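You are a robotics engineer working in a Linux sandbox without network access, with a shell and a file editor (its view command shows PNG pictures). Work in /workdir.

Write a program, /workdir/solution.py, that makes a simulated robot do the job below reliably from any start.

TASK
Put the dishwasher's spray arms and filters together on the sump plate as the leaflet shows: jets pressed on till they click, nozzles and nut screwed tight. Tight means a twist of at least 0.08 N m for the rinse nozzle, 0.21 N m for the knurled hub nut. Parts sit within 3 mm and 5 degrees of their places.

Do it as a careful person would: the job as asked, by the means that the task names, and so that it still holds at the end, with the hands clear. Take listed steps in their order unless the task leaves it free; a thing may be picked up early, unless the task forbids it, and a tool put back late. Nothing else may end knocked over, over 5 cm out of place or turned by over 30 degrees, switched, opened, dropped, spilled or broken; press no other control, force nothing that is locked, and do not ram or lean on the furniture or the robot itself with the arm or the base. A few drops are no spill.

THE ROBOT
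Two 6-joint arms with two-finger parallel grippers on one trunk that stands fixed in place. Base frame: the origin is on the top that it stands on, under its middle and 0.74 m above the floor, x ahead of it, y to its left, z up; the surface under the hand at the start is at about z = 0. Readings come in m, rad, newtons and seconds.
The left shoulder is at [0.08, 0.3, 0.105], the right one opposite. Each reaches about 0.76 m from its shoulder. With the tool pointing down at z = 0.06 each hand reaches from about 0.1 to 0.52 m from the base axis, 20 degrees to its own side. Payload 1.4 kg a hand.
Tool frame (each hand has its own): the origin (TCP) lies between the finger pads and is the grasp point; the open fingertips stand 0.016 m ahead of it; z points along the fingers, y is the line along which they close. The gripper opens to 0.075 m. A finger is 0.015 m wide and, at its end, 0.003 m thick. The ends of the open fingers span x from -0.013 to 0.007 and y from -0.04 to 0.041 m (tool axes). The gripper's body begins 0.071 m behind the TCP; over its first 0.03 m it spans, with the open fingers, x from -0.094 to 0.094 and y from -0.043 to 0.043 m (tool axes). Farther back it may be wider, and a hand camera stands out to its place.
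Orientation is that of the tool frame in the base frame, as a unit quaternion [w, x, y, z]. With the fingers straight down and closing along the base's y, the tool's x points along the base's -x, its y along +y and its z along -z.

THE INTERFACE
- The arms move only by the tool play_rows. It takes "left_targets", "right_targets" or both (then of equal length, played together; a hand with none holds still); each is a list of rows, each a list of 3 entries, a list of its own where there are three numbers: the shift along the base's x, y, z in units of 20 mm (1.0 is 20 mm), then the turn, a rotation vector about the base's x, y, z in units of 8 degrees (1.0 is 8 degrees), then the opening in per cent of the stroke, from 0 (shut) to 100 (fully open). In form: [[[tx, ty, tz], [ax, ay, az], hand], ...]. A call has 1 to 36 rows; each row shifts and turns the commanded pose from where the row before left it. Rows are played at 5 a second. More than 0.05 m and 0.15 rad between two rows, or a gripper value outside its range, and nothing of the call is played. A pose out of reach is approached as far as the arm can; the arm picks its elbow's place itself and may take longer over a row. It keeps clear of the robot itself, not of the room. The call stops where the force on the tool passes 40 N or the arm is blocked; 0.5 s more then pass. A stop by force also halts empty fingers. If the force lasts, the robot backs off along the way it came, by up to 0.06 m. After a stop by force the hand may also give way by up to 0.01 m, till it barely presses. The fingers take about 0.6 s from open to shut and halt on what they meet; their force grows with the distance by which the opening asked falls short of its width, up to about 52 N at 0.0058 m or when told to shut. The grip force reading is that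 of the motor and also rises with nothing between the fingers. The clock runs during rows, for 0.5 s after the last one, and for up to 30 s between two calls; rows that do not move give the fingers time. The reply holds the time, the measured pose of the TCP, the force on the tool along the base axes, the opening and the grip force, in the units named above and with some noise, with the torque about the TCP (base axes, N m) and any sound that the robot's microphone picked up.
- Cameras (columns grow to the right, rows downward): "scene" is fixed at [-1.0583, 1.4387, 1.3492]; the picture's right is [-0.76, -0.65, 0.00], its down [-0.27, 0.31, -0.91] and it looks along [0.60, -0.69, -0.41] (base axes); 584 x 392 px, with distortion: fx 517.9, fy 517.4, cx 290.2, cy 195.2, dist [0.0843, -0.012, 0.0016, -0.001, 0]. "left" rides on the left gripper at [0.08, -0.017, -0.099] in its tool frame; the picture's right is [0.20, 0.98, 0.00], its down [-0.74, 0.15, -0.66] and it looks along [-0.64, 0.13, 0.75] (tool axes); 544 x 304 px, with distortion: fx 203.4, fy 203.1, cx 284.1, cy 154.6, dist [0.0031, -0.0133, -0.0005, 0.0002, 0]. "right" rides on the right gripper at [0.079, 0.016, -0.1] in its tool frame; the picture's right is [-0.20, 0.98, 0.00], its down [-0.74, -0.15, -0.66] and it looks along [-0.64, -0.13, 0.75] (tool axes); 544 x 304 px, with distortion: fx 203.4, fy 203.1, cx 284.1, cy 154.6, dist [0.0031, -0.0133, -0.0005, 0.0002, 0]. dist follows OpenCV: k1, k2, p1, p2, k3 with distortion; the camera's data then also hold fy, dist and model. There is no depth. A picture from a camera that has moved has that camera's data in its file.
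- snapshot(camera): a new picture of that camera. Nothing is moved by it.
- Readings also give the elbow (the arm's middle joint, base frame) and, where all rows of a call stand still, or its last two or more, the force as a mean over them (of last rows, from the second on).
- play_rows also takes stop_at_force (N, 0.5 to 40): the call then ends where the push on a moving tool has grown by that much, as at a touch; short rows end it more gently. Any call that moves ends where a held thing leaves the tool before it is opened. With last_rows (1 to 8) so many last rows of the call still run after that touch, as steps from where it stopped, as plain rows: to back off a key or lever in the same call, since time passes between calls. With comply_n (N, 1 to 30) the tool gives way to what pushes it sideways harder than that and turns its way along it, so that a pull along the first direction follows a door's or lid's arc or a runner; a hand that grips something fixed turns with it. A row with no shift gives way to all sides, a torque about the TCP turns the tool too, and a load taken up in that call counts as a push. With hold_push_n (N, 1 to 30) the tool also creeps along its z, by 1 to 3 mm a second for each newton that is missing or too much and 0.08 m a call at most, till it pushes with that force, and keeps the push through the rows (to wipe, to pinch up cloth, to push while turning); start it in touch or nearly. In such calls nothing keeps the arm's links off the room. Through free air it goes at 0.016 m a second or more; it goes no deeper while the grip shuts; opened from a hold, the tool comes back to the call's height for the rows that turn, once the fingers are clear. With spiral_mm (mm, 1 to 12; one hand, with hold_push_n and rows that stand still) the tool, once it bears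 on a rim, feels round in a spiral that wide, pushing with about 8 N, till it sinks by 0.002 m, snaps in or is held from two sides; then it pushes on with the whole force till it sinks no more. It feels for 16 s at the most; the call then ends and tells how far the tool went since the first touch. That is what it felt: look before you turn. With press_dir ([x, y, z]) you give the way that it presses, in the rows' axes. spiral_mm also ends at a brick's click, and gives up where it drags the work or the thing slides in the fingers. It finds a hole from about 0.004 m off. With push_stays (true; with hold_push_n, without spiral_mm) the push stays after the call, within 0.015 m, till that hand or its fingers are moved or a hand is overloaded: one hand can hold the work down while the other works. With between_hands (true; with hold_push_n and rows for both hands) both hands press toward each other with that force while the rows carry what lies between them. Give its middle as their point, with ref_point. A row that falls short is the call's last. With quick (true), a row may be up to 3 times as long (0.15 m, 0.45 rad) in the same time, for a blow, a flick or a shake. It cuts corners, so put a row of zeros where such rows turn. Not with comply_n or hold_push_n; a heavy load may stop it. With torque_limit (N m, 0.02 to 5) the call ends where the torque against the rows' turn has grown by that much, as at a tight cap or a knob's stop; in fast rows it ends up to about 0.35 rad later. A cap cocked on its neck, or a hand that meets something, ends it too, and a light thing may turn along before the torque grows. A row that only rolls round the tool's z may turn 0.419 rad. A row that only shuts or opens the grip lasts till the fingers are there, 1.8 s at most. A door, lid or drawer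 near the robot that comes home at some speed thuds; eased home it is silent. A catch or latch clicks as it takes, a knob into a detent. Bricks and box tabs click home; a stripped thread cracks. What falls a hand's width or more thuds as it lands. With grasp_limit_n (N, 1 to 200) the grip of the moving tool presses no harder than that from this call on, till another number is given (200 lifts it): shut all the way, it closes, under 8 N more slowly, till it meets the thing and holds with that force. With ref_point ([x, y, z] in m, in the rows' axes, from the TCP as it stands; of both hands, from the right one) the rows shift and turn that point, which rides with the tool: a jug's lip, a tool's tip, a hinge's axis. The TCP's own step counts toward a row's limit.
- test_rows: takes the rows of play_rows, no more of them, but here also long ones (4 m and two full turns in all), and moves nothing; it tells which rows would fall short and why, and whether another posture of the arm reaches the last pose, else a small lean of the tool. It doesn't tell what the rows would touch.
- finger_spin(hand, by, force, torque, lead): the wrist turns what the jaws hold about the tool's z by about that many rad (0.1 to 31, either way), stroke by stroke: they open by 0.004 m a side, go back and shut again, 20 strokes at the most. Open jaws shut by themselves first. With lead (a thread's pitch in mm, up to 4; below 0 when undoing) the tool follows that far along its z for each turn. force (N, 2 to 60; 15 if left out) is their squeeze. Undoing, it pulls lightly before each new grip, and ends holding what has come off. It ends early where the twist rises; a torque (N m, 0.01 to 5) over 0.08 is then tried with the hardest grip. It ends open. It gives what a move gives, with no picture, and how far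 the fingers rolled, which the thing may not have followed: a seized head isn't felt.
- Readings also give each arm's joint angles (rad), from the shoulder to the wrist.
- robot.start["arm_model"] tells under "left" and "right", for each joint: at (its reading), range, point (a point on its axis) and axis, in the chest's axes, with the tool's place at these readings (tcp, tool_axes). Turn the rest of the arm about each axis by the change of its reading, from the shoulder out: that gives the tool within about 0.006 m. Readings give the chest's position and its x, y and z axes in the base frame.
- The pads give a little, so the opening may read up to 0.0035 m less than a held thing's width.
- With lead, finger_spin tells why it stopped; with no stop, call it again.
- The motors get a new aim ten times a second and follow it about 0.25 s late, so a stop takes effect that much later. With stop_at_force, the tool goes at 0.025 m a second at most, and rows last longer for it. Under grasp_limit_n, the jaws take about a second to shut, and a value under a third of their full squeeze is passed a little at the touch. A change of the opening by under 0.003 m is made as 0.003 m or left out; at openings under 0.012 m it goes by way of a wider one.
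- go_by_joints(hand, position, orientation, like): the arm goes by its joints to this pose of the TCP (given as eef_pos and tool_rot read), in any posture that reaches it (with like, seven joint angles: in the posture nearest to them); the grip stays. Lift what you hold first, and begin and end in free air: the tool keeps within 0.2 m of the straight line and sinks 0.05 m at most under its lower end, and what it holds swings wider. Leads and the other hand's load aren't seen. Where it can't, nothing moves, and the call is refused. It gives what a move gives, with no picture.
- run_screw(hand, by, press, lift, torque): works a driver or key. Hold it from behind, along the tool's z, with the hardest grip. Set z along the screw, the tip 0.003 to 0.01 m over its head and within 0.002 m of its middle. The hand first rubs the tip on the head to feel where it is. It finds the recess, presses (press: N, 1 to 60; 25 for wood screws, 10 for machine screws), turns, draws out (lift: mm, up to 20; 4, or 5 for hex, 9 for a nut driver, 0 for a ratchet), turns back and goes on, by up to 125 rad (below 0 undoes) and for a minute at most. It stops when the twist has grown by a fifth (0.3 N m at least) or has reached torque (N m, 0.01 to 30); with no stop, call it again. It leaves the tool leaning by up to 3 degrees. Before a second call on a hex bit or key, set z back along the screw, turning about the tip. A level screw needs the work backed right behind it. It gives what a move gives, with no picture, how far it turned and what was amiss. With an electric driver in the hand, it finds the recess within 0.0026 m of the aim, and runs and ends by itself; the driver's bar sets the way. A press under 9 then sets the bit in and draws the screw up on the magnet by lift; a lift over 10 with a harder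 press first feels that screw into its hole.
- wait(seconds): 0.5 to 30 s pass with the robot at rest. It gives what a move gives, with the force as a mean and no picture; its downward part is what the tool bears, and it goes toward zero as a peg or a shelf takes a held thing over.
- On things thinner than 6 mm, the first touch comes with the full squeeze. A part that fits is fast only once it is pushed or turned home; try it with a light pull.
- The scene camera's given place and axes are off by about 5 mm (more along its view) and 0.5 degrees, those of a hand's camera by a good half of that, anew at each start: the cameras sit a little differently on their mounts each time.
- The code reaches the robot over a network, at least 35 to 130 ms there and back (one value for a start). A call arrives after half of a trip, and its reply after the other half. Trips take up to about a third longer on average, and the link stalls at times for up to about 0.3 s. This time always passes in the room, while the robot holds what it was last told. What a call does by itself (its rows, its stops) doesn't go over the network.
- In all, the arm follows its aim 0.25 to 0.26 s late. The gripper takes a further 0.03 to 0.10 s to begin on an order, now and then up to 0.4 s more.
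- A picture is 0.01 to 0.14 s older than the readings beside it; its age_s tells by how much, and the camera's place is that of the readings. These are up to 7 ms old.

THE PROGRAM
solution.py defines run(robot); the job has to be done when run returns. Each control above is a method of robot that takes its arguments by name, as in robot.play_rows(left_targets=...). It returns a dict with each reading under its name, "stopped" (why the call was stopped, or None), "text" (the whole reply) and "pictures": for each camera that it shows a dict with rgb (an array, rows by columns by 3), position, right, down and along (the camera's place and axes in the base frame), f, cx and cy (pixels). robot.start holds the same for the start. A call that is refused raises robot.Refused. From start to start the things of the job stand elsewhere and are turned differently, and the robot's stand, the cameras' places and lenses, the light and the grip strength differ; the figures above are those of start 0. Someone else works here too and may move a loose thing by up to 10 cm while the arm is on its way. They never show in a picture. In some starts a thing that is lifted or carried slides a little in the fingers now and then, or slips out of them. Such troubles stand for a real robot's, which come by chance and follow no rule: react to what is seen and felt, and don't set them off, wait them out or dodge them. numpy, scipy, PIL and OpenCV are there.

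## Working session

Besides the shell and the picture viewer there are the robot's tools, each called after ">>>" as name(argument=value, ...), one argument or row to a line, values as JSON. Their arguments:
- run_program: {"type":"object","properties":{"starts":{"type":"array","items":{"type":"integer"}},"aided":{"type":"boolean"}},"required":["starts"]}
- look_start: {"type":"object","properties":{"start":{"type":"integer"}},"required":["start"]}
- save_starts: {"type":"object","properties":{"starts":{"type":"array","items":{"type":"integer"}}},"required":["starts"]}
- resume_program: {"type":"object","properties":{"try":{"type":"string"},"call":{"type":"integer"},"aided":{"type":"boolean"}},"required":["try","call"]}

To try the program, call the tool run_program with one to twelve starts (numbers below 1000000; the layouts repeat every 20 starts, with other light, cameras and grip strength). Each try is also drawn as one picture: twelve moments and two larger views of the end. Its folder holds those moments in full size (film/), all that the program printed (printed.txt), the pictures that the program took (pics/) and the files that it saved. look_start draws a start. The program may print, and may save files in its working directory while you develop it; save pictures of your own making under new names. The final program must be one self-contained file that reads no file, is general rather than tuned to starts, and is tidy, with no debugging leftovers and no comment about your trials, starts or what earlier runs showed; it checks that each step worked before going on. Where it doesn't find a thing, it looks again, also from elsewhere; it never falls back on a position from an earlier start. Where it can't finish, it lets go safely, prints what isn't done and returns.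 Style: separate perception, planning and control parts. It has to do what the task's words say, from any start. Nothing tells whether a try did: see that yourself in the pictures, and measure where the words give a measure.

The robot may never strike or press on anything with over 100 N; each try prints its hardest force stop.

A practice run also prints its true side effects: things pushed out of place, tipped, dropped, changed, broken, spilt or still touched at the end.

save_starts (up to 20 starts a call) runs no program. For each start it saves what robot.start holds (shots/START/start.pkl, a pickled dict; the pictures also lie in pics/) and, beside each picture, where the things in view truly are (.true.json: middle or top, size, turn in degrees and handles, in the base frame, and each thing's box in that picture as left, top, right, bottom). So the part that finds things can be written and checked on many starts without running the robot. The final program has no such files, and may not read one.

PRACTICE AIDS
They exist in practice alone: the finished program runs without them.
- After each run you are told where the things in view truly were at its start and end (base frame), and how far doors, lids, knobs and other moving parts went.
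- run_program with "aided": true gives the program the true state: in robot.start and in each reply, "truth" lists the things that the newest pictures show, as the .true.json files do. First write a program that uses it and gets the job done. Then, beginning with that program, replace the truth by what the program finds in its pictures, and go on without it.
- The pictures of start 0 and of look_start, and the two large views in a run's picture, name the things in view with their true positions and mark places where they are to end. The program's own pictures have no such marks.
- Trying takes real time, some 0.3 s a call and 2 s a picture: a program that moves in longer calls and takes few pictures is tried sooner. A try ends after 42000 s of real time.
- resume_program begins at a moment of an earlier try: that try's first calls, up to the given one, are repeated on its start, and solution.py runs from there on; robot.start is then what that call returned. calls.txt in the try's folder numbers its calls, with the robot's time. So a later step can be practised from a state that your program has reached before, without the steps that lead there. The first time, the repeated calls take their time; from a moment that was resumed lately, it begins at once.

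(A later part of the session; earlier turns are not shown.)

```bash
cd /workdir; cat src/30* src/40*
```

```text
# ======================================================================== perception: one picture

class Picture:
    """A hand camera's picture: its lens, its edges and its colours."""

    DIRECTIONS = 12
    BLURS = (1., 2.2, 5.)

    def __init__(self, data):
        self.rgb = data['rgb'].astype(np.float32)
        self.size = np.array(self.rgb.shape[1::-1])
        self.focus, self.centre = np.array([data['f'], data['fy']]), np.array([data['cx'], data['cy']])
        self.distortion = data['dist']
        axes = np.array([data['right'], data['down'], data['along']]).T
        self.read_pose = pose(Rotation.from_matrix(axes).as_matrix(), 1000 * np.array(data['position']))
        self.smooth = cv2.GaussianBlur(self.rgb, (0, 0), .5)
        self.maps = {}

    def project(self, points):
        """The pixels of points in the camera's frame."""
        depth = np.maximum(points[..., 2], 1.)
        x, y = points[..., 0] / depth, points[..., 1] / depth
        k1, k2, p1, p2, k3 = self.distortion
        r = np.minimum(x * x + y * y, 3.)
        gain = 1 + r * (k1 + r * (k2 + r * k3)) + 2 * p1 * y + 2 * p2 * x
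        return np.stack([x * gain + p2 * r, y * gain + p1 * r], -1) * self.focus + self.centre

    def contains(self, pixels, border=4):
        return np.all((pixels > border) & (pixels < self.size - 1 - border), axis=-1)

    def _indices(self, pixels):
        columns, rows = np.moveaxis((pixels + .5).astype(np.int32), -1, 0)
        return rows.clip(0, self.size[1] - 1), columns.clip(0, self.size[0] - 1)

    def _thin_edges(self):
        """For each direction, a map of the edges whose normal lies that way."""
        image = cv2.GaussianBlur(np.sqrt(self.rgb + 8), (0, 0), .8)
        dx, dy = cv2.Sobel(image, -1, 1, 0), cv2.Sobel(image, -1, 0, 1)
        xx, yy, xy = (dx * dx).sum(2), (dy * dy).sum(2), (dx * dy).sum(2)
        strength, angle = np.sqrt(np.hypot(xx - yy, 2 * xy)), np.arctan2(2 * xy, xx - yy) / 2
        rows, columns = np.indices(strength.shape, np.float32)
        beside = [cv2.remap(strength, columns + k * np.cos(angle), rows + k * np.sin(angle), cv2.INTER_LINEAR)
                  for k in (1, -1)]
        grain = np.percentile(strength, 30)
        ridge = (strength >= np.maximum(*beside)) * ((strength - 2.5 * grain) / (2 + 2 * grain)).clip(0, 1)
        return [(ridge * np.cos(angle - k * np.pi / self.DIRECTIONS) ** 12).astype(np.float32)
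                for k in range(self.DIRECTIONS)]

    def support(self, pixels, normals, level):
        """How well, from about 0 to 1, the picture has edges at these pixels; a higher level is more lenient."""
        if 'thin' not in self.maps:
            self.maps['thin'] = self._thin_edges()
        if level not in self.maps:
            blur = self.BLURS[level]
            self.maps[level] = np.array([
                np.minimum(2.5 * blur ** 1.15 * cv2.GaussianBlur(edges, (0, 0), blur), 1)
                - 2 * cv2.blur(edges, (31, 31)) for edges in self.maps['thin']])
        direction = np.rint(np.arctan2(normals[..., 1], normals[..., 0]) * self.DIRECTIONS / np.pi).astype(int)
        return self.maps[level][(direction % self.DIRECTIONS, *self._indices(pixels))] * self.contains(pixels, 1)

    def has_colour(self, pixels, colour):
        if colour not in self.maps:
            red, green, blue = np.moveaxis(cv2.GaussianBlur(self.rgb, (0, 0), 1) + 4, 2, 0)
            high, low = np.max([red, green, blue], 0), np.min([red, green, blue], 0)
            grey = high - low < .22 * high + 6
            self.maps.update(
                yellow=(blue < .48 * green) & (green < red), green=(green > 1.25 * red) & (green > 1.1 * blue),
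                blue=(blue > 1.5 * red) & (blue > 1.15 * green), grey=grey,
                dark=(high - low < .3 * high + 8) & (high < .75 * cv2.medianBlur(high.clip(0, 255).astype('u1'), 71)))
        return self.maps[colour][self._indices(pixels)]

    def nearest_edges(self, pixels, normals, reach):
        """The offset along each normal of the best edge within reach, to a fraction of a pixel, and its strength."""
        offsets = np.arange(-np.ceil(2 * reach) - 2, np.ceil(2 * reach) + 3) / 2
        along, colours = normals[:, ::-1] * [1, -1], 0
        for shift in (-.8, 0, .8):
            grid = (pixels + shift * along)[:, None] + offsets[:, None] * normals[:, None]
            colours += cv2.remap(self.smooth, grid.astype(np.float32), None, cv2.INTER_CUBIC,
                                 borderMode=cv2.BORDER_REPLICATE) / 3
        slope = np.sqrt(((colours[:, 2:] - colours[:, :-2]) ** 2).mean(2))
        before, peak, after = slope[:, :-2], slope[:, 1:-1], slope[:, 2:]
        places = offsets[2:-2] + .25 * (before - after) / np.minimum(before - 2 * peak + after, -1e-6)
        peak = peak * ((peak >= before) & (peak > after))
        best = np.arange(len(pixels)), np.argmax(peak * np.exp(-.5 * (places / (.6 * reach)) ** 2), axis=1)
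        return places[best] * (peak[best] > 0), peak[best]


# ======================================================================== perception: the scene

def spread(shift, turn):
    """Six standard deviations: of a shift (one number or three), and of a turn in degrees (likewise)."""
    return np.r_[np.broadcast_to(shift, 3), np.broadcast_to(turn, 3) * DEG]


class Frame:
    """A pose within a parent frame, whose six errors are part of the scene's Kalman filter."""

    def __init__(self, scene, parent, local, deviation):
        self.parent, self.local, self.index = parent, local, scene.enrol(self, deviation)

    def own_pose(self, error):
        return self.local @ twist(error)

    def own_twists(self):
        return adjoint(self.pose())

    def absorb(self, error):
        self.local = self.own_pose(error)

    def pose(self, errors=None):
        """The pose in the base frame, or what it would be with these corrections."""
        own = self.own_pose(np.zeros(6) if errors is None else errors[self.index])
        return own if self.parent is None else self.parent.pose(errors) @ own

    def twists(self, size):
        """How each error of the scene moves this frame, as twists in the base frame."""
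        result = np.zeros((6, size)) if self.parent is None else self.parent.twists(size)
        result[:, self.index] += self.own_twists()
        return result

    def rides_on(self, frame):
        return self is frame or (self.parent is not None and self.parent.rides_on(frame))

    @property
    def place(self):
        return self.pose()[:3, 3]


class Joints(Frame):
    """The tool as the joint readings place it; its errors are the readings' offsets."""

    def __init__(self, scene, parent, kinematics):
        super().__init__(scene, parent, None, np.array([.5, .7, .7, 2.2, 2.2, 2.2]) * DEG)
        self.kinematics, self.posture, self.offsets = kinematics, kinematics.home, np.zeros(6)

    def own_pose(self, error):
        return self.kinematics.tool(self.posture + self.offsets + error)

    def own_twists(self):
        return adjoint(self.parent.pose()) @ self.kinematics.jacobian(self.posture + self.offsets, np.zeros(3))

    def absorb(self, error):
        self.offsets = self.offsets + error


class Thing(Frame):
    def __init__(self, scene, shape, parent, local, deviation):
        super().__init__(scene, parent, local, deviation)
        self.shape = shape
        self.fit, self.seen = 1., 0.    # how well it matched the last picture, and what share of it was in view


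class Hand:
    """Where an arm's tool and camera truly are, given its readings."""

    WANDER = spread(.8, .25)    # the error that changes from posture to posture

    def __init__(self, scene, start, side):
        self.scene, self.side, self.kinematics = scene, side, Kinematics(start, side)
        self.base = Frame(scene, None, np.eye(4), spread(15, (.5, .9, .3)))
        self.joints = Joints(scene, self.base, self.kinematics)
        self.flange = Frame(scene, self.joints, np.eye(4), spread((1, 1, 2), .1))
        self.tool = Frame(scene, self.flange, np.eye(4), self.WANDER)
        mount = inverse(self.kinematics.home_tool) @ Picture(start['pictures'][side]).read_pose
        self.camera = Frame(scene, self.tool, pose(place=-2 * UP) @ mount, spread(2.5, .25))
        self.gap = 1000 * start[side + '_finger_gap']
        self.fingers = Thing(scene, hand_shapes(side, self.gap)[0], self.tool, np.eye(4), spread(.01, .01))
        scene.constrain(self.tool, None, spread(3, 90))

    def follow(self, posture, gap):
        """Takes in a new reading."""
        travel = length(posture - self.joints.posture)
        if travel > 3e-4:
            kept = np.exp(-(travel + .015) / .6)
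            self.tool.local = twist(kept * untwist(self.tool.local))
            self.scene.loosen(self.tool, np.sqrt(1 - kept ** 2) * self.WANDER, kept)
        self.joints.posture = posture
        if abs(gap - self.gap) > .3:
            self.gap, self.fingers.shape = gap, hand_shapes(self.side, gap)[0]

    def tool_at(self, posture):
        """The tool's true pose at these readings."""
        return (self.base.local @ self.kinematics.tool(posture + self.joints.offsets)
                @ self.flange.local @ self.tool.local)

    def posture_for(self, goal, near=None):
        """The readings at which the tool truly is at the goal, and their margin to the joints' limits."""
        goal = inverse(self.base.local) @ goal @ inverse(self.flange.local @ self.tool.local)
        posture, found = self.kinematics.solve(goal, None if near is None else near + self.joints.offsets)
        posture = posture - self.joints.offsets
        return posture, np.where(found, self.kinematics.margin(posture), -1.)


class Sight:
    """The edges of one thing that a camera should see."""

    def __init__(self, picture, camera, shape, where, screens):
        edges = shape.edges(transform(inverse(where), camera[:3, 3]))
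        relative = inverse(camera) @ where
        points = transform(relative, edges[:, :3])
        pixels = picture.project(points)
        stretch = picture.project(points + .1 * edges[:, 3:] @ relative[:3, :3].T) - pixels
        visible = ~shape.hides(*self._rays(camera, where, transform(where, edges[:, :3])))
        whole = max(visible.sum(), 1)
        visible &= picture.contains(pixels) & (length(points[:, :2]) < 1.6 * points[:, 2]) & (length(stretch) > .01)
        for other, there in screens:
            if visible.any():
                eye, rays = self._rays(camera, there, transform(where, edges[visible, :3]))
                if length(np.cross(rays / length(rays)[:, None], eye)).min() < np.hypot(other.reach, other.height):
                    visible[visible] = ~other.hides(eye, rays, skin=-1. if other.name == 'hand' else 0.)
        self.share = visible.sum() / whole
        self.own_points, self.points = edges[visible, :3], points[visible]
        self.normals = stretch[visible, ::-1] * [1, -1] / length(stretch[visible])[:, None]
        self.weights = np.minimum(length(stretch[visible]) * 10 / 3, 1)

    @staticmethod
    def _rays(camera, where, points):
        eye = transform(inverse(where), camera[:3, 3])
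        return eye, transform(inverse(where), points) - eye

    def gradients(self, picture, points):
        """How far a twist of the thing, in the camera's frame, moves each edge along its normal."""
        pixels = picture.project(points)
        slopes = np.einsum('kni,ni->nk', picture.project(points + .01 * np.eye(3)[:, None]) - pixels, self.normals) * 100
        return np.c_[slopes, np.cross(points, slopes)]

    def match(self, picture, points):
        return self.weights @ picture.support(picture.project(points), self.normals, 0) / max(self.weights.sum(), 4)


def best_shift(picture, points, normals, weights, twists, scales, random):
    """Searches a normal distribution for the motion of the points that best lays them on the picture's edges.

    One standard deviation of each unknown gives each point a twist, and moves it by about `scales` pixels.
    """
    moves = (twists[:, :3] + np.cross(twists[:, 3:], points[:, :, None], axis=1)).transpose(2, 0, 1)

    def scores(trials, level):
        pixels = picture.project(points + np.tensordot(trials, moves, 1))
        return picture.support(pixels, normals, level) @ weights - (trials ** 2).sum(-1) / 4

    effort = np.clip(np.log(np.prod(np.maximum(scales, 1))) / 5, .25, 1.5)
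    trials = 1.3 * random.standard_normal((int(1500 * effort), len(scales)))
    trials = trials[np.argsort(-scores(trials, 1 + int(length(scales) > 12)))]
    for step, level, keep in ((3, 1, 48), (2, 1, 36), (1.4, 1, 24), (1.4, 1, 16), (1, 0, 12), (.7, 0, 6), (.5, 0, 4)):
        trials = trials[:int(np.ceil(keep * effort)), None]
        tries = random.standard_normal((len(trials), int(100 / keep ** .5), len(scales)))
        tries *= np.minimum(step / scales, .6) * (random.random(tries.shape) < 2.5 / len(scales))
        trials = np.concatenate([trials, trials + tries], axis=1)
        score = scores(trials, level)
        trials = trials[np.arange(len(trials)), score.argmax(1)][np.argsort(-score.max(1))]
    return trials[0]


class Scene:
    """A Kalman filter over the poses of all things and the errors of both arms."""

    def __init__(self, start):
        self.frames, self.things, self.covariance = [], [], np.zeros((0, 0))
        self.random = np.random.default_rng(0)
        self.hands = {side: Hand(self, start, side) for side in ('left', 'right')}

    @property
    def size(self):
        return len(self.covariance)

    def enrol(self, frame, deviation):
        index = slice(self.size, self.size + 6)
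        self.covariance = np.pad(self.covariance, (0, 6))
        self.covariance[index, index] = np.diag(deviation ** 2)
        self.frames.append(frame)
        return index

    def add(self, shape, where, deviation, seen_by):
        """Enters a thing that stands on the table, located relative to the camera that saw it."""
        thing = Thing(self, shape, None, where, deviation * [0, 0, 1, 1, 1, 0] + spread((40, 40, 0), (0, 0, 20)))
        self.constrain(thing, seen_by, deviation + spread((0, 0, 99), (99, 99, 0)))
        self.things.append(thing)
        return thing

    def loosen(self, frame, deviation, kept=1.):
        """Makes a frame's pose less certain, as when it may have moved."""
        self.covariance[frame.index] *= kept
        self.covariance[:, frame.index] *= kept
        self.covariance[frame.index, frame.index] += np.diag(deviation ** 2)

    def relative_twists(self, frame, reference):
        twists = frame.twists(self.size) - (0 if reference is None else reference.twists(self.size))
        return adjoint(inverse(frame.pose())) @ twists

    def constrain(self, frame, reference, deviation, miss=np.zeros(6)):
        """Takes in that a frame's pose relative to another is off by `miss`, give or take the deviation."""
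        rows = self.relative_twists(frame, reference)
        gain = self.covariance @ rows.T @ np.linalg.inv(rows @ self.covariance @ rows.T + np.diag(deviation ** 2))
        self.covariance = self.covariance - gain @ rows @ self.covariance
        self._correct(gain @ miss)

    def reparent(self, thing, parent):
        """From now on the thing moves with another frame."""
        change = np.eye(self.size)
        change[thing.index] = self.relative_twists(thing, parent)
        self.covariance = change @ self.covariance @ change.T
        thing.local = thing.pose() if parent is None else inverse(parent.pose()) @ thing.pose()
        thing.parent = parent

    def put(self, thing, parent, local, deviation):
        """Forgets where the thing was, and takes it to be here."""
        thing.parent, thing.local = parent, local
        self.loosen(thing, deviation, kept=0.)

    def _correct(self, errors):
        for frame in self.frames:
            frame.absorb(errors[frame.index])

    def screens(self, without=()):
        """The shapes and poses of what can hide something."""
        return [(thing.shape, thing.pose()) for thing in self.things + [hand.fingers for hand in self.hands.values()]
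                if thing not in without and thing.shape is not TRAY]

    def _sights(self, picture, hand, things, errors):
        camera = hand.camera.pose(errors)
        screens = {thing: (thing.shape, thing.pose(errors))
                   for thing in self.things + [hand.fingers for hand in self.hands.values()]}
        sights = {}
        for thing in things:
            others = [screen for other, screen in screens.items() if other is not thing and other.shape is not TRAY]
            sight = Sight(picture, camera, *screens[thing], others)
            if sight.weights.sum() > 3:
                sights[thing] = sight
        return sights

    def _align(self, picture, sights, twists):
        """Coarse corrections, sought along the few directions in which the picture may differ most."""
        values, vectors = np.linalg.eigh(self.covariance)
        root = vectors * np.sqrt(values.clip(0))
        effect = np.zeros((self.size, self.size))
        for thing, sight in sights.items():
            rows = sight.gradients(picture, sight.points) * np.sqrt(sight.weights / sight.weights.sum())[:, None]
            effect += (twists[thing] @ root).T @ (rows.T @ rows) @ twists[thing] @ root
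        values, vectors = np.linalg.eigh(effect / np.sqrt(max(len(sights), 1)))
        large = np.flatnonzero(values > .12)[-10:]
        if values[-1] < .4:
            return np.zeros(self.size)
        modes, scales = root @ vectors[:, large], np.sqrt(values[large])
        samples = []
        for thing, sight in sights.items():
            every = slice(0, None, 1 + len(sight.points) // (900 // (len(sights) + 5)))
            weights = sight.weights[every] * 4 * np.sqrt(sight.weights.sum()) / sight.weights[every].sum()
            samples.append((sight.points[every], sight.normals[every], weights,
                            np.repeat([twists[thing] @ modes], len(weights), axis=0)))
        return modes @ best_shift(picture, *map(np.concatenate, zip(*samples)), scales, self.random)

    def _refine(self, picture, hand, sights, twists, errors):
        """Fine corrections, their covariance, and how well each thing then matches."""
        for reach in (3, 2.5, 2, 2, 1.5, 1.5):
            information, pull, fits = np.zeros((self.size, self.size)), np.zeros(self.size), {}
            camera = inverse(hand.camera.pose(errors))
            for thing, sight in sights.items():
                points = transform(camera @ thing.pose(errors), sight.own_points)
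                offsets, strength = picture.nearest_edges(picture.project(points), sight.normals, reach)
                weights = sight.weights * np.minimum(strength / 10, 1) ** 2 / (1 + (3 * offsets / reach) ** 2) ** 2
                fits[thing] = sight.match(picture, points)
                trust = np.clip(fits[thing] / .15 - .7, 0 if reach < 2.5 else .5, 1)
                weights *= trust * min(1, 2 / np.sqrt(weights.sum() + 1e-9)) / .3 ** 2
                rows = sight.gradients(picture, points)
                information += twists[thing].T @ (rows.T @ (rows * weights[:, None])) @ twists[thing]
                pull += twists[thing].T @ (rows.T @ (weights * offsets))
            covariance = np.linalg.solve(np.eye(self.size) + self.covariance @ information, self.covariance)
            errors = covariance @ (pull + information @ errors)
        return errors, (covariance + covariance.T) / 2, fits

    def observe(self, picture, hand, things=None, attempts=1):
        """Fits the things to a picture from this hand, and notes on each how well it matched."""
        things = self.things if things is None else things
        expected = self._sights(picture, hand, things, None)
        to_camera, camera_twists = adjoint(inverse(hand.camera.pose())), hand.camera.twists(self.size)
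        twists = {thing: to_camera @ (thing.twists(self.size) - camera_twists) for thing in things}
        results = []
        for _ in range(attempts):
            errors = self._align(picture, expected, twists)
            sights = self._sights(picture, hand, things, errors) if errors.any() else expected
            errors, covariance, fits = self._refine(picture, hand, sights, twists, errors)
            merit = sum(fit * np.sqrt(sights[thing].weights.sum()) for thing, fit in fits.items())
            results.append((merit, errors, covariance, fits, sights))
        _, errors, self.covariance, fits, sights = max(results, key=lambda result: result[0])
        self._correct(errors)
        for thing in things:
            thing.fit, thing.seen = (fits[thing], sights[thing].share) if thing in sights else (thing.fit, 0.)
```

```bash
cd /workdir; cat src/50* src/60*
```

```text
# ======================================================================== perception: finding things

class Finder:
    """Searches one picture for shapes that stand upright at a known height."""

    def __init__(self, scene, picture, hand):
        self.scene, self.picture, self.hand = scene, picture, hand
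        self.camera, self.fingers = hand.camera.pose(), (hand.fingers.shape, hand.fingers.pose())

    def _scores(self, shape, places, yaws, edges, level):
        """How well the edges and the colour of the shape match at each of these places."""
        view = inverse(self.camera)
        turns = view[:3, :3] @ Rotation.from_rotvec(yaws[:, None] * UP).as_matrix()
        origins = transform(view, places)[:, None]
        points = edges[:, :3] @ np.swapaxes(turns, 1, 2) + origins
        pixels = self.picture.project(points)
        along = self.picture.project(points + .1 * edges[:, 3:] @ np.swapaxes(turns, 1, 2)) - pixels
        matches = self.picture.support(pixels, along[..., ::-1] * [1, -1], level).mean(1)
        patch = self.picture.project(shape.patch @ np.swapaxes(turns, 1, 2) + origins)
        return matches * (.25 + .75 * self.picture.has_colour(patch, shape.colour).mean(1))

    def _outline(self, shape, where, count):
        """Some of the edges that the shape shows at this pose."""
        eye = transform(inverse(where), self.camera[:3, 3])
        edges = shape.edges(eye)
        edges = edges[~shape.hides(eye, edges[:, :3] - eye)]
        return edges[np.linspace(0, len(edges) - 1, min(count, len(edges))).astype(int)]

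    def _sweep(self, shape, centre, radius):
        """Scores a grid of places and turns."""
        large = shape.reach > 50
        steps = np.arange(-radius, radius + 1, 6. if large else 2.)
        places = centre + np.array([(x, y, 0) for x in steps for y in steps if np.hypot(x, y) <= radius])
        middles = transform(inverse(self.camera), places + shape.height / 2 * UP)
        pixels = self.picture.project(middles)
        wanted = self.picture.contains(pixels) & (length(middles[:, :2]) < 1.6 * middles[:, 2])
        if shape.colour != 'grey' and not large:
            wanted &= self.picture.has_colour(pixels, shape.colour)
        places = places[wanted]
        bearings = np.arctan2(*(np.vstack([places, centre]) - self.camera[:3, 3]).T[1::-1])
        swing = (bearings[:-1] - bearings[-1]) * (not large)
        found = [np.zeros((0, 5))]
        for yaw in np.arange(0, shape.period or 1e-3, (4 if large else 20) * DEG) if len(places) else ():
            edges = self._outline(shape, upright(*centre, yaw), 90 if large else 50)
            found.append(np.c_[self._scores(shape, places, yaw + swing, edges, 1 + large), places, yaw + swing])
        return np.vstack(found)

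    def _polish(self, shape, place, yaw):
        """The best pose near a rough one."""
        edges = self._outline(shape, upright(*place, yaw), 150)
        size = np.array([1, 1, 0, bool(shape.period) / shape.reach]) * (4 if shape.reach > 50 else 1.5)
        best = np.r_[place, yaw]
        for level, scale in ((1, 1), (1, .6), (0, .4), (0, .2)):
            trials = best + self.scene.random.standard_normal((120, 4)) * size * scale
            best = trials[np.argsort(-self._scores(shape, trials[:, :3], trials[:, 3], edges, level))[:6]].mean(0)
        return upright(*best)

    def rate(self, shape, where, screens):
        """How surely, from about 0 to 1, the shape is at this pose, allowing for what hides it."""
        sight = Sight(self.picture, self.camera, shape, where, screens)
        patch = transform(where, shape.patch)
        pixels = self.picture.project(transform(inverse(self.camera), patch))
        shown = self.picture.contains(pixels) & ~self.fingers[0].hides(*Sight._rays(self.camera, self.fingers[1], patch))
        colour = self.picture.has_colour(pixels[shown], shape.colour).mean() if shown.any() else 0
        return sight.match(self.picture, sight.points) * min(1, .2 + colour) * min(1, sight.share / .6)

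    def find(self, shape, centre, radius, count=1, screens=()):
        """The likeliest poses of the shape within the radius of a point, as (rating, pose), best first."""
        grid, results = self._sweep(shape, np.asarray(centre, float), radius), []
        while len(grid) and len(results) < count + 4:
            _, *place, yaw = grid[grid[:, 0].argmax()]
            where = self._polish(shape, np.array(place), yaw)
            results.append((self.rate(shape, where, [self.fingers, *screens]), where))
            turned = np.abs(wrap(grid[:, 4] - yaw, shape.period or 1)) * shape.reach
            grid = grid[np.maximum(length(grid[:, 1:4] - place), turned) > min(shape.reach, 16)]
        return sorted(results, key=lambda result: -result[0])


# ======================================================================== planning

PAD = np.array([1., 0., 8.])    # where the pads hold a part, in the tool frame


def tool_pose(point, heading, lean):
    """The tool with its pads at the point, closing level, and leaning toward the heading. Takes arrays too."""
    heading, lean = np.broadcast_arrays(heading, lean)
    turn = Rotation.from_euler('ZY', np.stack([heading, np.pi - lean], -1).reshape(-1, 2)).as_matrix()
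    result = np.zeros((*heading.shape, 4, 4))
    result[..., :3, :3], result[..., 3, 3] = turn.reshape(*heading.shape, 3, 3), 1
    result[..., :3, 3] = point - result[..., :3, :3] @ PAD
    return result


def heading_of(tool):
    return np.arctan2(-tool[..., 0, 1], tool[..., 1, 1])


def lean_of(tool):
    return np.arctan2(-tool[..., 2, 0], -tool[..., 2, 2])


def shifted(poses, shift):
    result = np.array(poses)
    result[..., :3, 3] += shift
    return result


class Grip:
    """How a kind of part is held: its width, how high the fingertips end, and how its flats repeat."""

    def __init__(self, width, tips, period=0.):
        self.width, self.tips, self.period = width, tips, period

    def tools(self, where, heading, lean):
        height = self.tips + (FINGERTIP - PAD[2]) * np.cos(lean) + (7 - PAD[0]) * np.abs(np.sin(lean))
        return tool_pose(where[:3, 3] + np.multiply.outer(height, UP), heading, lean)

    def headings(self, where):
        return yaw_of(where) + np.arange(0, 2 * np.pi - 1e-6, self.period or 15 * DEG)


GRIPS = {CUP: Grip(15.2, 31), PIPE: Grip(23.2, 74), BUSH: Grip(31.8, 3), WASH_ARM: Grip(39.6, 3, np.pi),
         JET: Grip(15.8, 3), SLEEVE: Grip(25.2, 9), RINSE_ARM: Grip(29, 2.5, np.pi),
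         NOZZLE: Grip(16.9, 2.5, np.pi / 3), COLLAR: Grip(27.6, 1.5), NUT: Grip(31, 4)}


class Seat:
    """Where a part belongs: a pose on another thing, entered straight down from `entry` above it."""

    def __init__(self, shape, on, local, entry):
        self.shape, self.on, self.local, self.entry = shape, on, local, entry

    def pose(self):
        return self.on.pose() @ self.local


class Plan:
    """Which hand takes a part, how it leans, and its headings when taking and when fitting the part."""

    def __init__(self, cost, side, lean, taking, fitting):
        self.cost, self.side, self.lean, self.taking, self.fitting = cost, side, lean, taking, fitting


class Planner:
    LEANS = np.arange(0, 51, 5) * DEG
    ROOM = 18.  # kept from everything on the way

    def __init__(self, scene):
        self.scene = scene

    def clearance(self, hand, tools, gap, ignoring=(), loaded=False):
        """How near the hand, and what it holds if loaded, comes to anything at each of these poses."""
        shape = hand_shapes(hand.side, gap)[1]
        load = [thing for thing in self.scene.things if thing.rides_on(hand.tool)]
        bodies = [(shape, tools)] + [(thing.shape, tools @ thing.local) for thing in load if loaded]
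        obstacles = [(thing.shape, thing.pose()) for thing in self.scene.things
                     if thing not in load and thing not in ignoring]
        obstacles += [(hand_shapes(other.side, other.gap)[1], other.tool.pose())
                      for other in self.scene.hands.values() if other is not hand and loaded]
        obstacles += [(SHOULDER, upright(*other.kinematics.base[:2])) for other in self.scene.hands.values()]
        result = np.full(len(tools), 60.)
        for body, poses in bodies:
            points = body.points @ np.swapaxes(poses[:, :3, :3], 1, 2) + poses[:, None, :3, 3]
            result = np.minimum(result, points[..., 2].min(1))
            low, high = points.min(1), points.max(1)
            for obstacle, where in obstacles:
                others = transform(where, obstacle.points)
                near = np.all((others.min(0) < high + 25) & (others.max(0) > low - 25), axis=1)
                if near.any():
                    inward = obstacle.distance(transform(inverse(where), points[near])).min(1)
                    outward = body.distance((others - poses[near, None, :3, 3]) @ poses[near, :3, :3]).min(1)
                    result[near] = np.min([result[near], inward, outward], axis=0)
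        return result

    def _costs(self, hand, tools, rises, gap, ignoring):
        """What speaks against each tool pose, which must also be reached when risen by each of the rises."""
        postures, margins = hand.posture_for(np.array([shifted(tools, rise * UP) for rise in rises]))
        margins, costs = margins.min(0), np.full(len(tools), np.inf)
        able = margins > 2 * DEG
        if able.any():
            room = self.clearance(hand, shifted(tools[able], rises[0] * UP), gap, ignoring)
            reach = length(tools[able, :2, 3] - hand.kinematics.base[:2])
            costs[able] = (np.where(room > 0.5, 3 / room.clip(.5, 10), np.inf) + 6 * DEG / margins[able].clip(0, .3)
                           + .5 * postures[0, able, 5] ** 2 + (reach / 400) ** 2)
        return costs

    def plans(self, thing, seat, sides=('left', 'right'), swing=0.):
        """The ways to bring a part to its seat, best first. There the hand must be able to swing both ways."""
        grip, plans = GRIPS[thing.shape], []
        spare = 10. * (thing.shape is BUSH)
        for side in sides:
            hand, ends = self.scene.hands[side], []
            for where, rises, swings in ((thing.pose(), (0, 30), (0,)),
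                                         (seat.pose(), (spare, seat.entry + 12), {-swing, 0, swing})):
                free = len(ends) and thing.shape is NOZZLE
                headings = Grip(0, 0).headings(where) if free else grip.headings(where)
                heading, lean = (each.ravel() for each in np.meshgrid(headings, self.LEANS))
                costs = np.mean([self._costs(hand, grip.tools(where, heading + turn, lean), rises, grip.width + 12,
                                             [thing]) for turn in swings], axis=0).reshape(len(self.LEANS), -1)
                ends.append((costs.min(1), headings[costs.argmin(1)]))
            (taking_costs, takings), (fitting_costs, fittings) = ends
            costs = taking_costs + fitting_costs + (self.LEANS / (20 * DEG)) ** 2
            plans += [Plan(cost, side, *rest) for cost, *rest in zip(costs, self.LEANS, takings, fittings)
                      if np.isfinite(cost)]
        return sorted(plans, key=lambda plan: plan.cost)

    def _detours(self, hand, posture):
        """The posture itself, and others above it and nearer to the shoulder."""
        tool = hand.tool_at(posture)
        point, heading, lean = transform(tool, PAD), heading_of(tool), lean_of(tool)
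        inward = np.r_[hand.kinematics.base[:2] - point[:2], 0]
        detours = [posture]
        for rise, back in ((20, 0), (45, 0), (80, 0), (120, 0), (170, 0), (40, .2), (90, .2), (150, .3)):
            tools = tool_pose(point + rise * UP + back * inward, heading, lean + np.arange(0, 41, 8) * DEG)
            postures, margins = hand.posture_for(tools, np.tile(posture, (len(tools), 1)))
            detours += list(postures[margins > DEG][:1])
        return detours

    def path(self, hand, goal):
        """Postures through which the hand, with what it holds, gets to the goal posture untouched."""
        start = hand.joints.posture
        ends = hand.tool_at(np.array([start, goal]))
        end_room = self.clearance(hand, ends, hand.gap, loaded=True)
        known = {}

        def shortfall(a, b):
            key = a.tobytes() + b.tobytes()
            if key not in known:
                tools = hand.tool_at(np.linspace(a, b, int(length(b - a) / .03) + 3))
                wanted = (end_room - 1 + .15 * length(tools[:, None, :3, 3] - ends[:, :3, 3])).min(1)
                known[key] = (wanted.clip(None, self.ROOM) - self.clearance(hand, tools, hand.gap, loaded=True)).max()
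            return known[key]

        routes = [(start, a, b, goal) for a in self._detours(hand, start) for b in self._detours(hand, goal)]
        for route in sorted(routes, key=lambda route: length(np.diff(route, axis=0)).sum()):
            if all(shortfall(route[i], route[i + 1]) <= 0 for i in (0, 2, 1)):
                return [b for a, b in zip(route, route[1:]) if a is not b] or [goal]
        raise Trouble('there is no free way for the %s hand' % hand.side)


class Trouble(Exception):
    """A step did not go as it should."""
```

```bash
cd /workdir; cat src/70* src/80*; cat dev/dbg.py
```

```text
# ======================================================================== control

class Link:
    """The robot's interface. Every reading that comes back is passed on to the scene."""

    def __init__(self, robot, scene):
        self.robot, self.scene, self.reply = robot, scene, None
        self._take(robot.start)

    def _take(self, reply):
        self.reply = reply
        for side, hand in self.scene.hands.items():
            hand.follow(hand.kinematics.read(reply, side), 1000 * reply[side + '_finger_gap'])

    def call(self, name, **arguments):
        self._take(getattr(self.robot, name)(**arguments))
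        return self.reply

    def picture(self, side):
        return Picture(self.robot.snapshot(camera=side)['pictures'][side])


class Friction:
    """Learns how far each joint trails its command, and how far the command lies from where it is thought to."""

    def __init__(self):
        self.lags = np.array([4.5, 7, 6, 4, 4, 4]) / 1000
        self.covariance = np.diag(np.r_[spread(2, .3), np.full(6, 1.5e-3)] ** 2)

    def expect(self, posture, commands):
        """Where the joints come to rest, and which way each last slid."""
        ways = np.zeros(6)
        for command in commands:
            reached = posture.clip(command - self.lags, command + self.lags)
            ways, posture = np.where(reached == posture, ways, np.sign(reached - posture)), reached
        return posture, ways

    def doubt(self, deviation):
        self.covariance += np.diag(np.r_[deviation, np.full(6, 1.5e-4)] ** 2)

    def learn(self, jacobian, ways, miss):
        """Takes in by how much the joints missed, and returns the error of the commanded pose."""
        rows = np.hstack([np.linalg.inv(jacobian), -np.diag(ways)]) * np.abs(ways)[:, None]
        gain = self.covariance @ rows.T @ np.linalg.inv(rows @ self.covariance @ rows.T + np.eye(6) * 1.8e-3 ** 2)
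        self.covariance -= gain @ rows @ self.covariance
        change = gain @ miss
        self.lags = (self.lags + change[6:]).clip(.001, .016)
        return change[:3], change[3:6]


class Arm:
    """Moves one soft arm, leading each joint by as much as its friction holds it back."""

    STIFFNESS = np.array([80, 80, 80, 10, 10, 10]) * 1000     # in newton millimetres a radian
    STROKE = 75.

    def __init__(self, link, side):
        self.link, self.side, self.hand = link, side, link.scene.hands[side]
        self.kinematics, self.friction = self.hand.kinematics, Friction()
        self.command, self.opening = self.kinematics.tool(self.posture), self.STROKE

    @property
    def posture(self):
        return self.hand.joints.posture

    @property
    def tool(self):
        return self.hand.tool.pose()

    @property
    def force(self):
        return np.array(self.link.reply[self.side + '_wrist_force'])

    @property
    def torque(self):
        return np.array(self.link.reply[self.side + '_torque'])

    def _send(self, commands, **options):
        """Plays a row, or as many as it takes, for each commanded pose."""
        rows = []
        for command in commands:
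            shift, turn = difference(command, self.command)
            count = int(max(length(shift) / 48, length(turn) / .145)) + 1
            rows += count * [[(shift / count / 20).tolist(), (turn / count / (8 * DEG)).tolist(),
                              self.opening / self.STROKE * 100]]
            self.command = command
        for first in range(0, len(rows), 36):
            reply = self.link.call('play_rows', **{self.side + '_targets': rows[first:first + 36]}, **options)
            if reply['stopped']:
                self.command = self.kinematics.tool(self.posture)
                self.friction.doubt(spread(3, .5))
                raise Trouble('the %s arm %s' % (self.side, reply['stopped']))
        return reply

    def play(self, postures, free=True, **options):
        """Commands these postures, and returns how far the tool ends from where friction alone would leave it."""
        expected, ways = self.friction.expect(self.posture, postures)
        self.friction.doubt(spread(1, .1) * np.sqrt(.02 + length(expected - self.posture)))
        self._send(list(self.kinematics.tool(np.array(postures))), **options)
        reached = self.kinematics.tool(self.posture)
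        if free:
            jacobian = self.kinematics.jacobian(self.posture, reached[:3, 3])
            self.command = moved(self.command, *self.friction.learn(jacobian, ways, self.posture - expected))
        return reached[:3, 3] - self.kinematics.tool(expected)[:3, 3]

    def _led(self, posture, start):
        return posture + self.friction.lags * np.clip((posture - start) / .0015, -1, 1)

    def travel(self, postures, stride=35.):
        """Passes through the postures and eases into the last."""
        commands = [self.posture]
        for posture in postures:
            start, end = commands[-1], self._led(posture, commands[-1])
            tools = self.kinematics.tool(np.linspace(start, end, 9))
            shift = length(np.diff(tools[:, :3, 3], axis=0)).max() * 8
            turn = length(rotation_vector(tools[1:, :3, :3] @ np.swapaxes(tools[:-1, :3, :3], 1, 2))).max() * 8
            commands += list(np.linspace(start, end, int(max(shift / stride, turn / .125)) + 2)[1:])
        last, before = commands.pop(), commands[-1]
        self.play(commands[1:] + [before + share * (last - before) for share in (.65, .92, 1)])

    def posture_for(self, goal):
        posture, margin = self.hand.posture_for(goal, self.posture)
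        if margin < 0:
            raise Trouble('the %s arm cannot reach far enough' % self.side)
        return posture

    def follow(self, goals, force=0., torque=0., free=False, **options):
        """Takes the tool through these poses, a row for each, while its pads push down and twist clockwise."""
        postures = [self.posture] + [self.posture_for(goal) for goal in goals]
        commands = []
        for i, posture in enumerate(postures[1:]):
            true = posture + self.hand.joints.offsets
            jacobian = self.kinematics.jacobian(true, transform(self.kinematics.tool(true), PAD))
            load = np.r_[-force * UP, -1000 * torque * UP] @ jacobian
            commands.append(self._led(posture, postures[max(0, i - 2)]) + load / self.STIFFNESS)
        return self.play(commands + commands[-1:], free, **options)

    def glide(self, goal, stride=8., free=True, **options):
        """Moves the tool straight to the goal; returns the miss as `play` does."""
        start = self.tool
        shift, turn = difference(goal, start)
        shares = np.linspace(0, 1, int(max(length(shift) / stride, length(turn) / .1)) + 2)[1:]
        return self.follow([moved(start, share * shift, share * turn) for share in shares], free=free, **options)

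    def settle(self, goal, tolerance=.4, tries=6):
        """Brings the pads to within the tolerance of the goal, sideways, and about twice that in height."""
        for _ in range(tries):
            miss = transform(self.tool, PAD) - transform(goal, PAD)
            if length(miss * [1, 1, .4]) < tolerance and length(difference(goal, self.tool)[1]) < 1.5 * tolerance * DEG:
                break
            self.glide(goal)

    def open(self, gap):
        self.opening = min(gap, self.STROKE)
        self._send([self.command] * 2)

    def shut(self, force=200):
        self.opening = 0.
        self._send([self.command] * 3, grasp_limit_n=force)


# ======================================================================== the job

class Job:
    def __init__(self, robot):
        self.scene = Scene(robot.start)
        self.link, self.planner = Link(robot, self.scene), Planner(self.scene)
        self.arms = {side: Arm(self.link, side) for side in self.scene.hands}
        for side, hand in self.scene.hands.items():
            self.scene.observe(Picture(robot.start['pictures'][side]), hand, [hand.fingers])

    def look(self, arm, attempts=1):
        picture = self.link.picture(arm.side)
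        self.scene.observe(picture, arm.hand, self.scene.things + [arm.hand.fingers], attempts)
        return picture

    def go(self, arm, goal):
        posture, margin = arm.hand.posture_for(goal)
        if margin < 0:
            raise Trouble('the %s arm cannot reach far enough' % arm.side)
        arm.travel(self.planner.path(arm.hand, posture))

    def park(self, arm):
        outward = np.sign(arm.kinematics.base[1])
        self.go(arm, tool_pose(arm.kinematics.base + [130, 150 * outward, 120], 50 * DEG * outward, 20 * DEG))

    def take(self, thing, plan):
        arm, grip = self.arms[plan.side], GRIPS[thing.shape]
        turn = plan.taking - yaw_of(thing.pose())

        def grasp(rise=0.):
            heading = yaw_of(thing.pose()) + turn if grip.period else plan.taking
            return shifted(grip.tools(thing.pose(), heading, plan.lean), rise * UP)

        above = thing.shape.height - grip.tips + 6
        arm.open(grip.width + 14)
        self.go(arm, grasp(30))
        self.look(arm)
        arm.glide(grasp(above))
        self.look(arm)
        arm.glide(grasp())
        arm.settle(grasp(), .8)
        arm.shut()
        self.scene.loosen(thing, spread((1, 1, 0), (0, 0, 3 * bool(grip.period))))
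        self.look(arm)
        self.scene.reparent(thing, arm.hand.tool)
        arm.glide(shifted(arm.tool, 28 * UP))

    def holding(self, arm, thing, seat, heading, rise):
        """The tool's pose at which the part that it holds stands upright above its seat."""
        where = shifted(seat.pose(), rise * UP)
        turn = heading - heading_of(where @ inverse(thing.local))
        period = np.pi if thing.shape.reach > 50 else 0
        return where @ upright(yaw=turn - (wrap(turn, period) if period else 0)) @ inverse(thing.local)
import sys; sys.path.insert(0,'/workdir/dev'); sys.path.insert(0,'/workdir/tmp')
import pickle, time
from sol import *
np.set_printoptions(suppress=True,linewidth=200,precision=2)
SH={s.name:s for s in (PLATE,CUP,PIPE,BUSH,WASH_ARM,SLEEVE,RINSE_ARM,COLLAR,NUT,JET,NOZZLE)}
def overlay(scene,pic,hand,things=None,s=3,crop=None):
    im=cv2.resize(pic.rgb[:,:,::-1].astype('u1'),None,fx=s,fy=s,interpolation=cv2.INTER_CUBIC)
    for t,si in scene._sights(pic,hand,scene.things if things is None else things,np.zeros(scene.size)).items():
        for p in pic.project(si.points): cv2.circle(im,tuple(np.round(((p+.5)*s-.5)*16).astype(int)),12,(0,0,255),-1,cv2.LINE_AA,4)
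    if crop: im=im[crop[1]*s:crop[3]*s,crop[0]*s:crop[2]*s]
    return im
def truth_pose(t):
    c=np.array(t['centre'])*1e3; s=SH[t['name']]
    return upright(c[0],c[1],t['foot_top_z'][0]*1e3,np.radians(t['yaw']+(90 if s is PLATE else 0)))
def feed(scene,r):
    for h,H in scene.hands.items(): H.follow(H.kinematics.read(r,h),1e3*r[h+'_finger_gap'])
class Rec:
    def __init__(s,robot):
        s.robot=robot; s.start=robot.start; s.log=[('start',{},s.strip(robot.start))]; s.Refused=robot.Refused
    def strip(s,r):
        r=dict(r); r['pictures']={k:{a:b for a,b in v.items() if a!='rgb'} for k,v in r.get('pictures',{}).items()}; return r
    def __getattr__(s,n):
        def f(**k):
            r=getattr(s.robot,n)(**k); s.log.append((n,k,s.strip(r))); return r
        return f
    def save(s): pickle.dump(s.log,open('log.pkl','wb'))
def load_log(run,start=None):
    import glob
    d=glob.glob(f'/workdir/runs/{int(run):03d}_start'+('*' if start is None else str(start)))[0]; log=pickle.load(open(d+'/log.pkl','rb'))
    files=sorted(f for f in glob.glob(d+'/pics/*.png') if '/000_' not in f); k=0
    snaps=[x for x in log[1:] if x[2]['pictures']]; files=[f for f in files if 'scene' not in f]
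    for h,p in log[0][2]['pictures'].items(): p['file']=f'{d}/pics/000_{h}.png'
    for x,f in zip(snaps[::-1],files[::-1]):
        for h,p in x[2]['pictures'].items(): p['file']=f; assert h in f,(h,f)
    return log
def with_rgb(r):
    r=dict(r); r['pictures']={h:{**p,'rgb':cv2.imread(p['file'])[:,:,::-1]} for h,p in r['pictures'].items()}; return r
def all_truth(n):
    import json,glob
    return json.load(open(f'/workdir/shots/{n}/pics/000_scene.true.json'))['things']
def union_truth(n):
    import json
    out=[]
    for c in ('scene','left','right'):
        for t in json.load(open(f'/workdir/shots/{n%20}/pics/000_{c}.true.json'))['things']:
            if t['name'] in SH and not any(u['name']==t['name'] and np.allclose(u['centre'],t['centre'],atol=.004) for u in out): out.append(t)
    return out
def truth_scene(sc,n):
    for t in union_truth(n):
        s=SH[t['name']]; sc.things.append(Thing(sc,s,None,truth_pose(t),spread((1,1,.2),(.1,.1,1 if s.period else .01))))
    for t in sc.things:
        if t.shape is PLATE: return t
def seats_of(plate,wash,rinse):
    top=BOSS_TOP
    S=[Seat(CUP,plate,upright(*a,PLATE_FLOOR),13) for a in SEATS]+[Seat(PIPE,plate,upright(*SOCKET,PLATE_FLOOR),20)]
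    def ring(s,z,yaw=0): return Seat(s,plate,upright(0,0,z,yaw),SPINDLE_TOP-z)
    S+=[ring(BUSH,52),ring(WASH_ARM,64,90*DEG)]
    S+=[Seat(JET,wash,upright(k*x,0,17),8) for k in (1,-1) for x in JET_STUDS]
    S+=[ring(SLEEVE,81),ring(RINSE_ARM,105,35*DEG)]
    S+=[Seat(NOZZLE,rinse,upright(k*x,0,14),8) for k in (1,-1) for x in NOZZLE_STUDS]
    return S+[ring(COLLAR,121),ring(NUT,129)]
def tell(job,thing,ref=None):
    """estimate vs truth of the nearest thing of that name in the last reply"""
    T=[t for t in job.link.robot.log[-1][2].get('truth',[]) if t['name']==thing.shape.name]
    if not T: return 'no truth'
    t=min(T,key=lambda t:length(np.array(t['centre'][:2])*1e3-thing.place[:2]))
    return 'true %s z%s yaw %s tilt %s'%(np.array(t['centre'][:2])*1e3,np.array(t['foot_top_z'])*1e3,t['yaw'],t['tilt'])
def sounds(r):
    known=('t:','left_','right_','chest','head','left joints','right joints')
    return [l for l in r['text'].split('\n') if not l.startswith(known)]
import sol as _sol
_G={id(v):k for k,v in vars(_sol).items() if isinstance(v,(Shape,))}
class _P(pickle.Pickler):
    def persistent_id(s,o):
        if isinstance(o,Rec): return 'rec'
        if isinstance(o,Shape): return _G.get(id(o))
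def save_state(state,rec,name=None):
    n=rec.first+len(rec.log)-1
    _P(open('state_%d.pkl'%n,'wb')).dump(state); return n
def load_state(run,n,rec):
    import glob
    class U(pickle.Unpickler):
        def persistent_load(s,k): return rec if k=='rec' else getattr(_sol,k)
    if rec: rec.first=n
    return U(open(glob.glob('/workdir/runs/%03d_*/state_%d.pkl'%(run,n))[0],'rb')).load()
Rec.first=0
def trace_looks():
    look0=Job.look
    def look(job,arm,*a,**k):
        p=look0(job,arm,*a,**k); rec=job.link.robot; sc=job.scene
        cv2.imwrite('o%03d.jpg'%(rec.first+len(rec.log)-1),overlay(sc,p,arm.hand,sc.things+[arm.hand.fingers],2)[::-1,::-1]); return p
    Job.look=look
```

```bash
cd /workdir; cat solution.py; echo -------; cat runs/013_start1/solution.py; echo ------; cat runs/011_start1/solution.py
```

```text
import sys; sys.path.insert(0,'/workdir/dev')
from dbg import *
trace_looks()
RESUME=(14,492)
def run(robot):
    rec=Rec(robot)
    try:
        job,plate,seats,k,c,plan=load_state(*RESUME,rec); sc=job.scene; seat=seats[13]; A=job.arms['right']
        for B in job.arms.values(): B.friction=Friction()
        A.command=shifted(A.command,[-1.2,1.1,0])
        h0=plan.fitting
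        G=lambda rise,h=0: job.holding(A,c,seat,h0+h,rise)
        def show(tag): print('  ',tag,'at',c.place-seat.pose()[:3,3],'head',round((heading_of(A.tool)-h0)/DEG,1),'F',A.force,'M',A.torque[2],'gap',A.hand.gap,tell(job,seat.on)[-28:],sounds(job.link.reply))
        def arc(a,b,z,step=7.5): return [G(z,h*DEG) for h in np.linspace(a,b,int(abs(a-b)/step+1.99))[1:]]
        A.open(24); A.follow(arc(30,60,1.5),free=True); A.shut(); show('grip'); tight=False
        for stroke in range(10):
            h=60
            while h>-60:
                z=(c.place-seat.pose()[:3,3])[2]; step=3 if tight else 15
                A.follow(arc(h,h-step,z,3.75),force=1); h-=step; show('s%d %d'%(stroke,h))
                if A.torque[2]>.13 and not tight: tight=True; n=0
                if tight:
                    n+=1
                    if n>25 or sounds(job.link.reply) or A.torque[2]>1.2: job.look(A); return
            A.open(24); A.follow(arc(-60,60,max(z,0)),free=True); show('back'); A.shut()
    finally: rec.save()
-------
import sys; sys.path.insert(0,'/workdir/dev')
from dbg import *
trace_looks()
RESUME=(11,260); UPTO=13
def press(job,A,c,seat,level):
    sc=job.scene; x=seat.local[0,3]; arm=seat.on.pose()
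    tipped=turned(level,transform(arm,[np.sign(x)*12,0,8.5]),arm[:3,1]*np.sign(x)*5.5*DEG)
    A.glide(tipped,3,learn=0); drift=np.zeros(3)
    for F in range(6,38,3):
        miss=transform(A.tool,PAD)-transform(tipped,PAD); drift=drift*[1,1,0]+miss*[-.5,-.5,1]
        q=A.loaded(shifted(tipped,drift),-F*UP); A.play([q,q],learn=0); s=sounds(job.link.reply)
        print('   press',F,transform(A.tool,PAD)-transform(tipped,PAD),'F',A.force,tell(job,c)[5:],tell(job,seat.on)[-20:],s)
        if s: break
    A.play([A.loaded(shifted(tipped,drift),-F*k*UP) for k in (.6,.3,0)],learn=0)
    A.glide(level,4,learn=0); A.settle(level,.8,2)
def run(robot):
    rec=Rec(robot)
    try:
        job,plate,seats,k0=load_state(*RESUME,rec); sc=job.scene
        one=lambda s:[t for t in sc.things if t.shape is s and t.parent is None]
        for k,seat in list(enumerate(seats))[k0:UPTO]:
            print('STEP',k,'state',save_state((job,plate,seats,k),rec))
            c=sorted(one(seat.shape),key=lambda t:length(t.place-seat.pose()[:3,3]))[0]
            plan=job.planner.plans(c,seat)[0]; A=job.arms[plan.side]
            for B in job.arms.values():
                if B is not A and abs(B.tool[1,3])<400: job.park(B)
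            job.take(c,plan); print(c.shape.name,plan.side,round(plan.lean/DEG),'gap',A.hand.gap,'fit',round(c.fit,2),'held',transform(inverse(A.tool),c.place))
            G=lambda rise: job.holding(A,c,seat,plan.fitting,rise)
            job.go(A,G(seat.entry+12)); job.look(A); A.glide(G(seat.entry+3)); job.look(A); A.settle(G(seat.entry+3))
            print('  est',c.place,tell(job,c),'on',seat.on.place,tell(job,seat.on),round(c.fit,2),round(seat.on.fit,2))
            if c.shape is JET:
                A.glide(G(1.5),2,learn=0); press(job,A,c,seat,G(1))
            else:
                rise=seat.entry+3; low=-4
                while rise>low:
                    rise=max(low,rise-12); m=A.glide(G(rise),4,learn=0)
                    print('   rise',rise,'at',c.place-seat.pose()[:3,3],'F',A.force,tell(job,c)[-28:],sounds(job.link.reply))
                    if m[2]>7: break
                A.glide(A.tool,learn=0)
            A.open(GRIPS[c.shape].width+10); sc.put(c,seat.on,seat.local,spread((.7,.7,1),(1,1,3)))
            sc.loosen(plate,spread((.5,.5,0),(0,0,.2)))
            if seat.on is not plate: sc.loosen(seat.on,spread(.3,(.5,.5,1)))
            A.glide(shifted(A.tool,max(seat.entry+8-8*(c.shape is BUSH),25)*UP),15); job.look(A)
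            print('  placed',untwist(c.local)*[1,1,1,57,57,57],round(c.fit,2),tell(job,c),tell(job,seat.on))
        print('END state',save_state((job,plate,seats,UPTO),rec))
    finally: rec.save()
------
import sys; sys.path.insert(0,'/workdir/dev')
from dbg import *
trace_looks()
RESUME=None; UPTO=13
def run(robot):
    rec=Rec(robot)
    try:
        if RESUME: job,plate,seats,k0=load_state(*RESUME,rec); sc=job.scene
        else:
            job=Job(rec); sc=job.scene; plate=truth_scene(sc,1); k0=0
            for y in (-342,-402):
                for x in (245,300):
                    if not any(length(t.place[:2]-[x,y])<5 for t in sc.things): sc.things.append(Thing(sc,NOZZLE,None,upright(x,y,4,-90*DEG),spread((1,1,.2),(.1,.1,20))))
            for side,sg in (('left',1),('right',-1)):
                A=job.arms[side]
                for p,h,l in (((260,300,175),0,15),((230,170,185),-35,15),((300,120,190),-60,20)):
                    A.travel([A.hand.posture_for(tool_pose(np.array(p)*[1,sg,1],h*sg*DEG,l*DEG))[0]]); job.look(A,3)
                job.park(A)
        one=lambda s:[t for t in sc.things if t.shape is s and t.parent is None]
        if not RESUME: seats=seats_of(plate,one(WASH_ARM)[0],one(RINSE_ARM)[0])
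        for k,seat in list(enumerate(seats))[k0:UPTO]:
            print('STEP',k,'state',save_state((job,plate,seats,k),rec))
            c=sorted(one(seat.shape),key=lambda t:length(t.place-seat.pose()[:3,3]))[0]
            plan=job.planner.plans(c,seat)[0]; A=job.arms[plan.side]
            for B in job.arms.values():
                if B is not A and abs(B.tool[1,3])<400: job.park(B)
            job.take(c,plan); print(c.shape.name,plan.side,round(plan.lean/DEG),'gap',A.hand.gap,'fit',round(c.fit,2),'held',transform(inverse(A.tool),c.place))
            G=lambda rise: job.holding(A,c,seat,plan.fitting,rise)
            job.go(A,G(seat.entry+12)); job.look(A); A.glide(G(seat.entry+3)); job.look(A); A.settle(G(seat.entry+3))
            print('  est',c.place,tell(job,c),'on',seat.on.place,tell(job,seat.on),round(c.fit,2),round(seat.on.fit,2))
            rise=seat.entry+3; low=8 if c.shape is BUSH else -4
            while rise>low:
                rise=max(low,rise-(4 if c.shape is JET else 12))
                m=A.glide(G(rise),4,learn=0)
                if c.shape is JET or rise==low: print('   rise',rise,'at',c.place-seat.pose()[:3,3],'F',A.force,tell(job,c)[-28:],sounds(job.link.reply))
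                if m[2]>7: break
            if c.shape is JET:
                for j in range(7):
                    A._send([shifted(A.command,-3*UP)]*2); print('   press',c.place-seat.pose()[:3,3],'F',A.force,tell(job,c)[-28:],tell(job,seat.on)[-28:],sounds(job.link.reply))
                    if sounds(job.link.reply): break
            A.glide(A.tool,learn=0)
            A.open(GRIPS[c.shape].width+10); sc.put(c,seat.on,seat.local,spread((.7,.7,1),(1,1,3)))
            sc.loosen(plate,spread((.5,.5,0),(0,0,.2)))
            if seat.on is not plate: sc.loosen(seat.on,spread(.3,(.5,.5,1)))
            A.glide(shifted(A.tool,max(seat.entry+8-8*(c.shape is BUSH),25)*UP),15); job.look(A)
            print('  placed',untwist(c.local)*[1,1,1,57,57,57],round(c.fit,2),tell(job,c),sounds(job.link.reply))
        print('END state',save_state((job,plate,seats,UPTO),rec))
    finally: rec.save()
```

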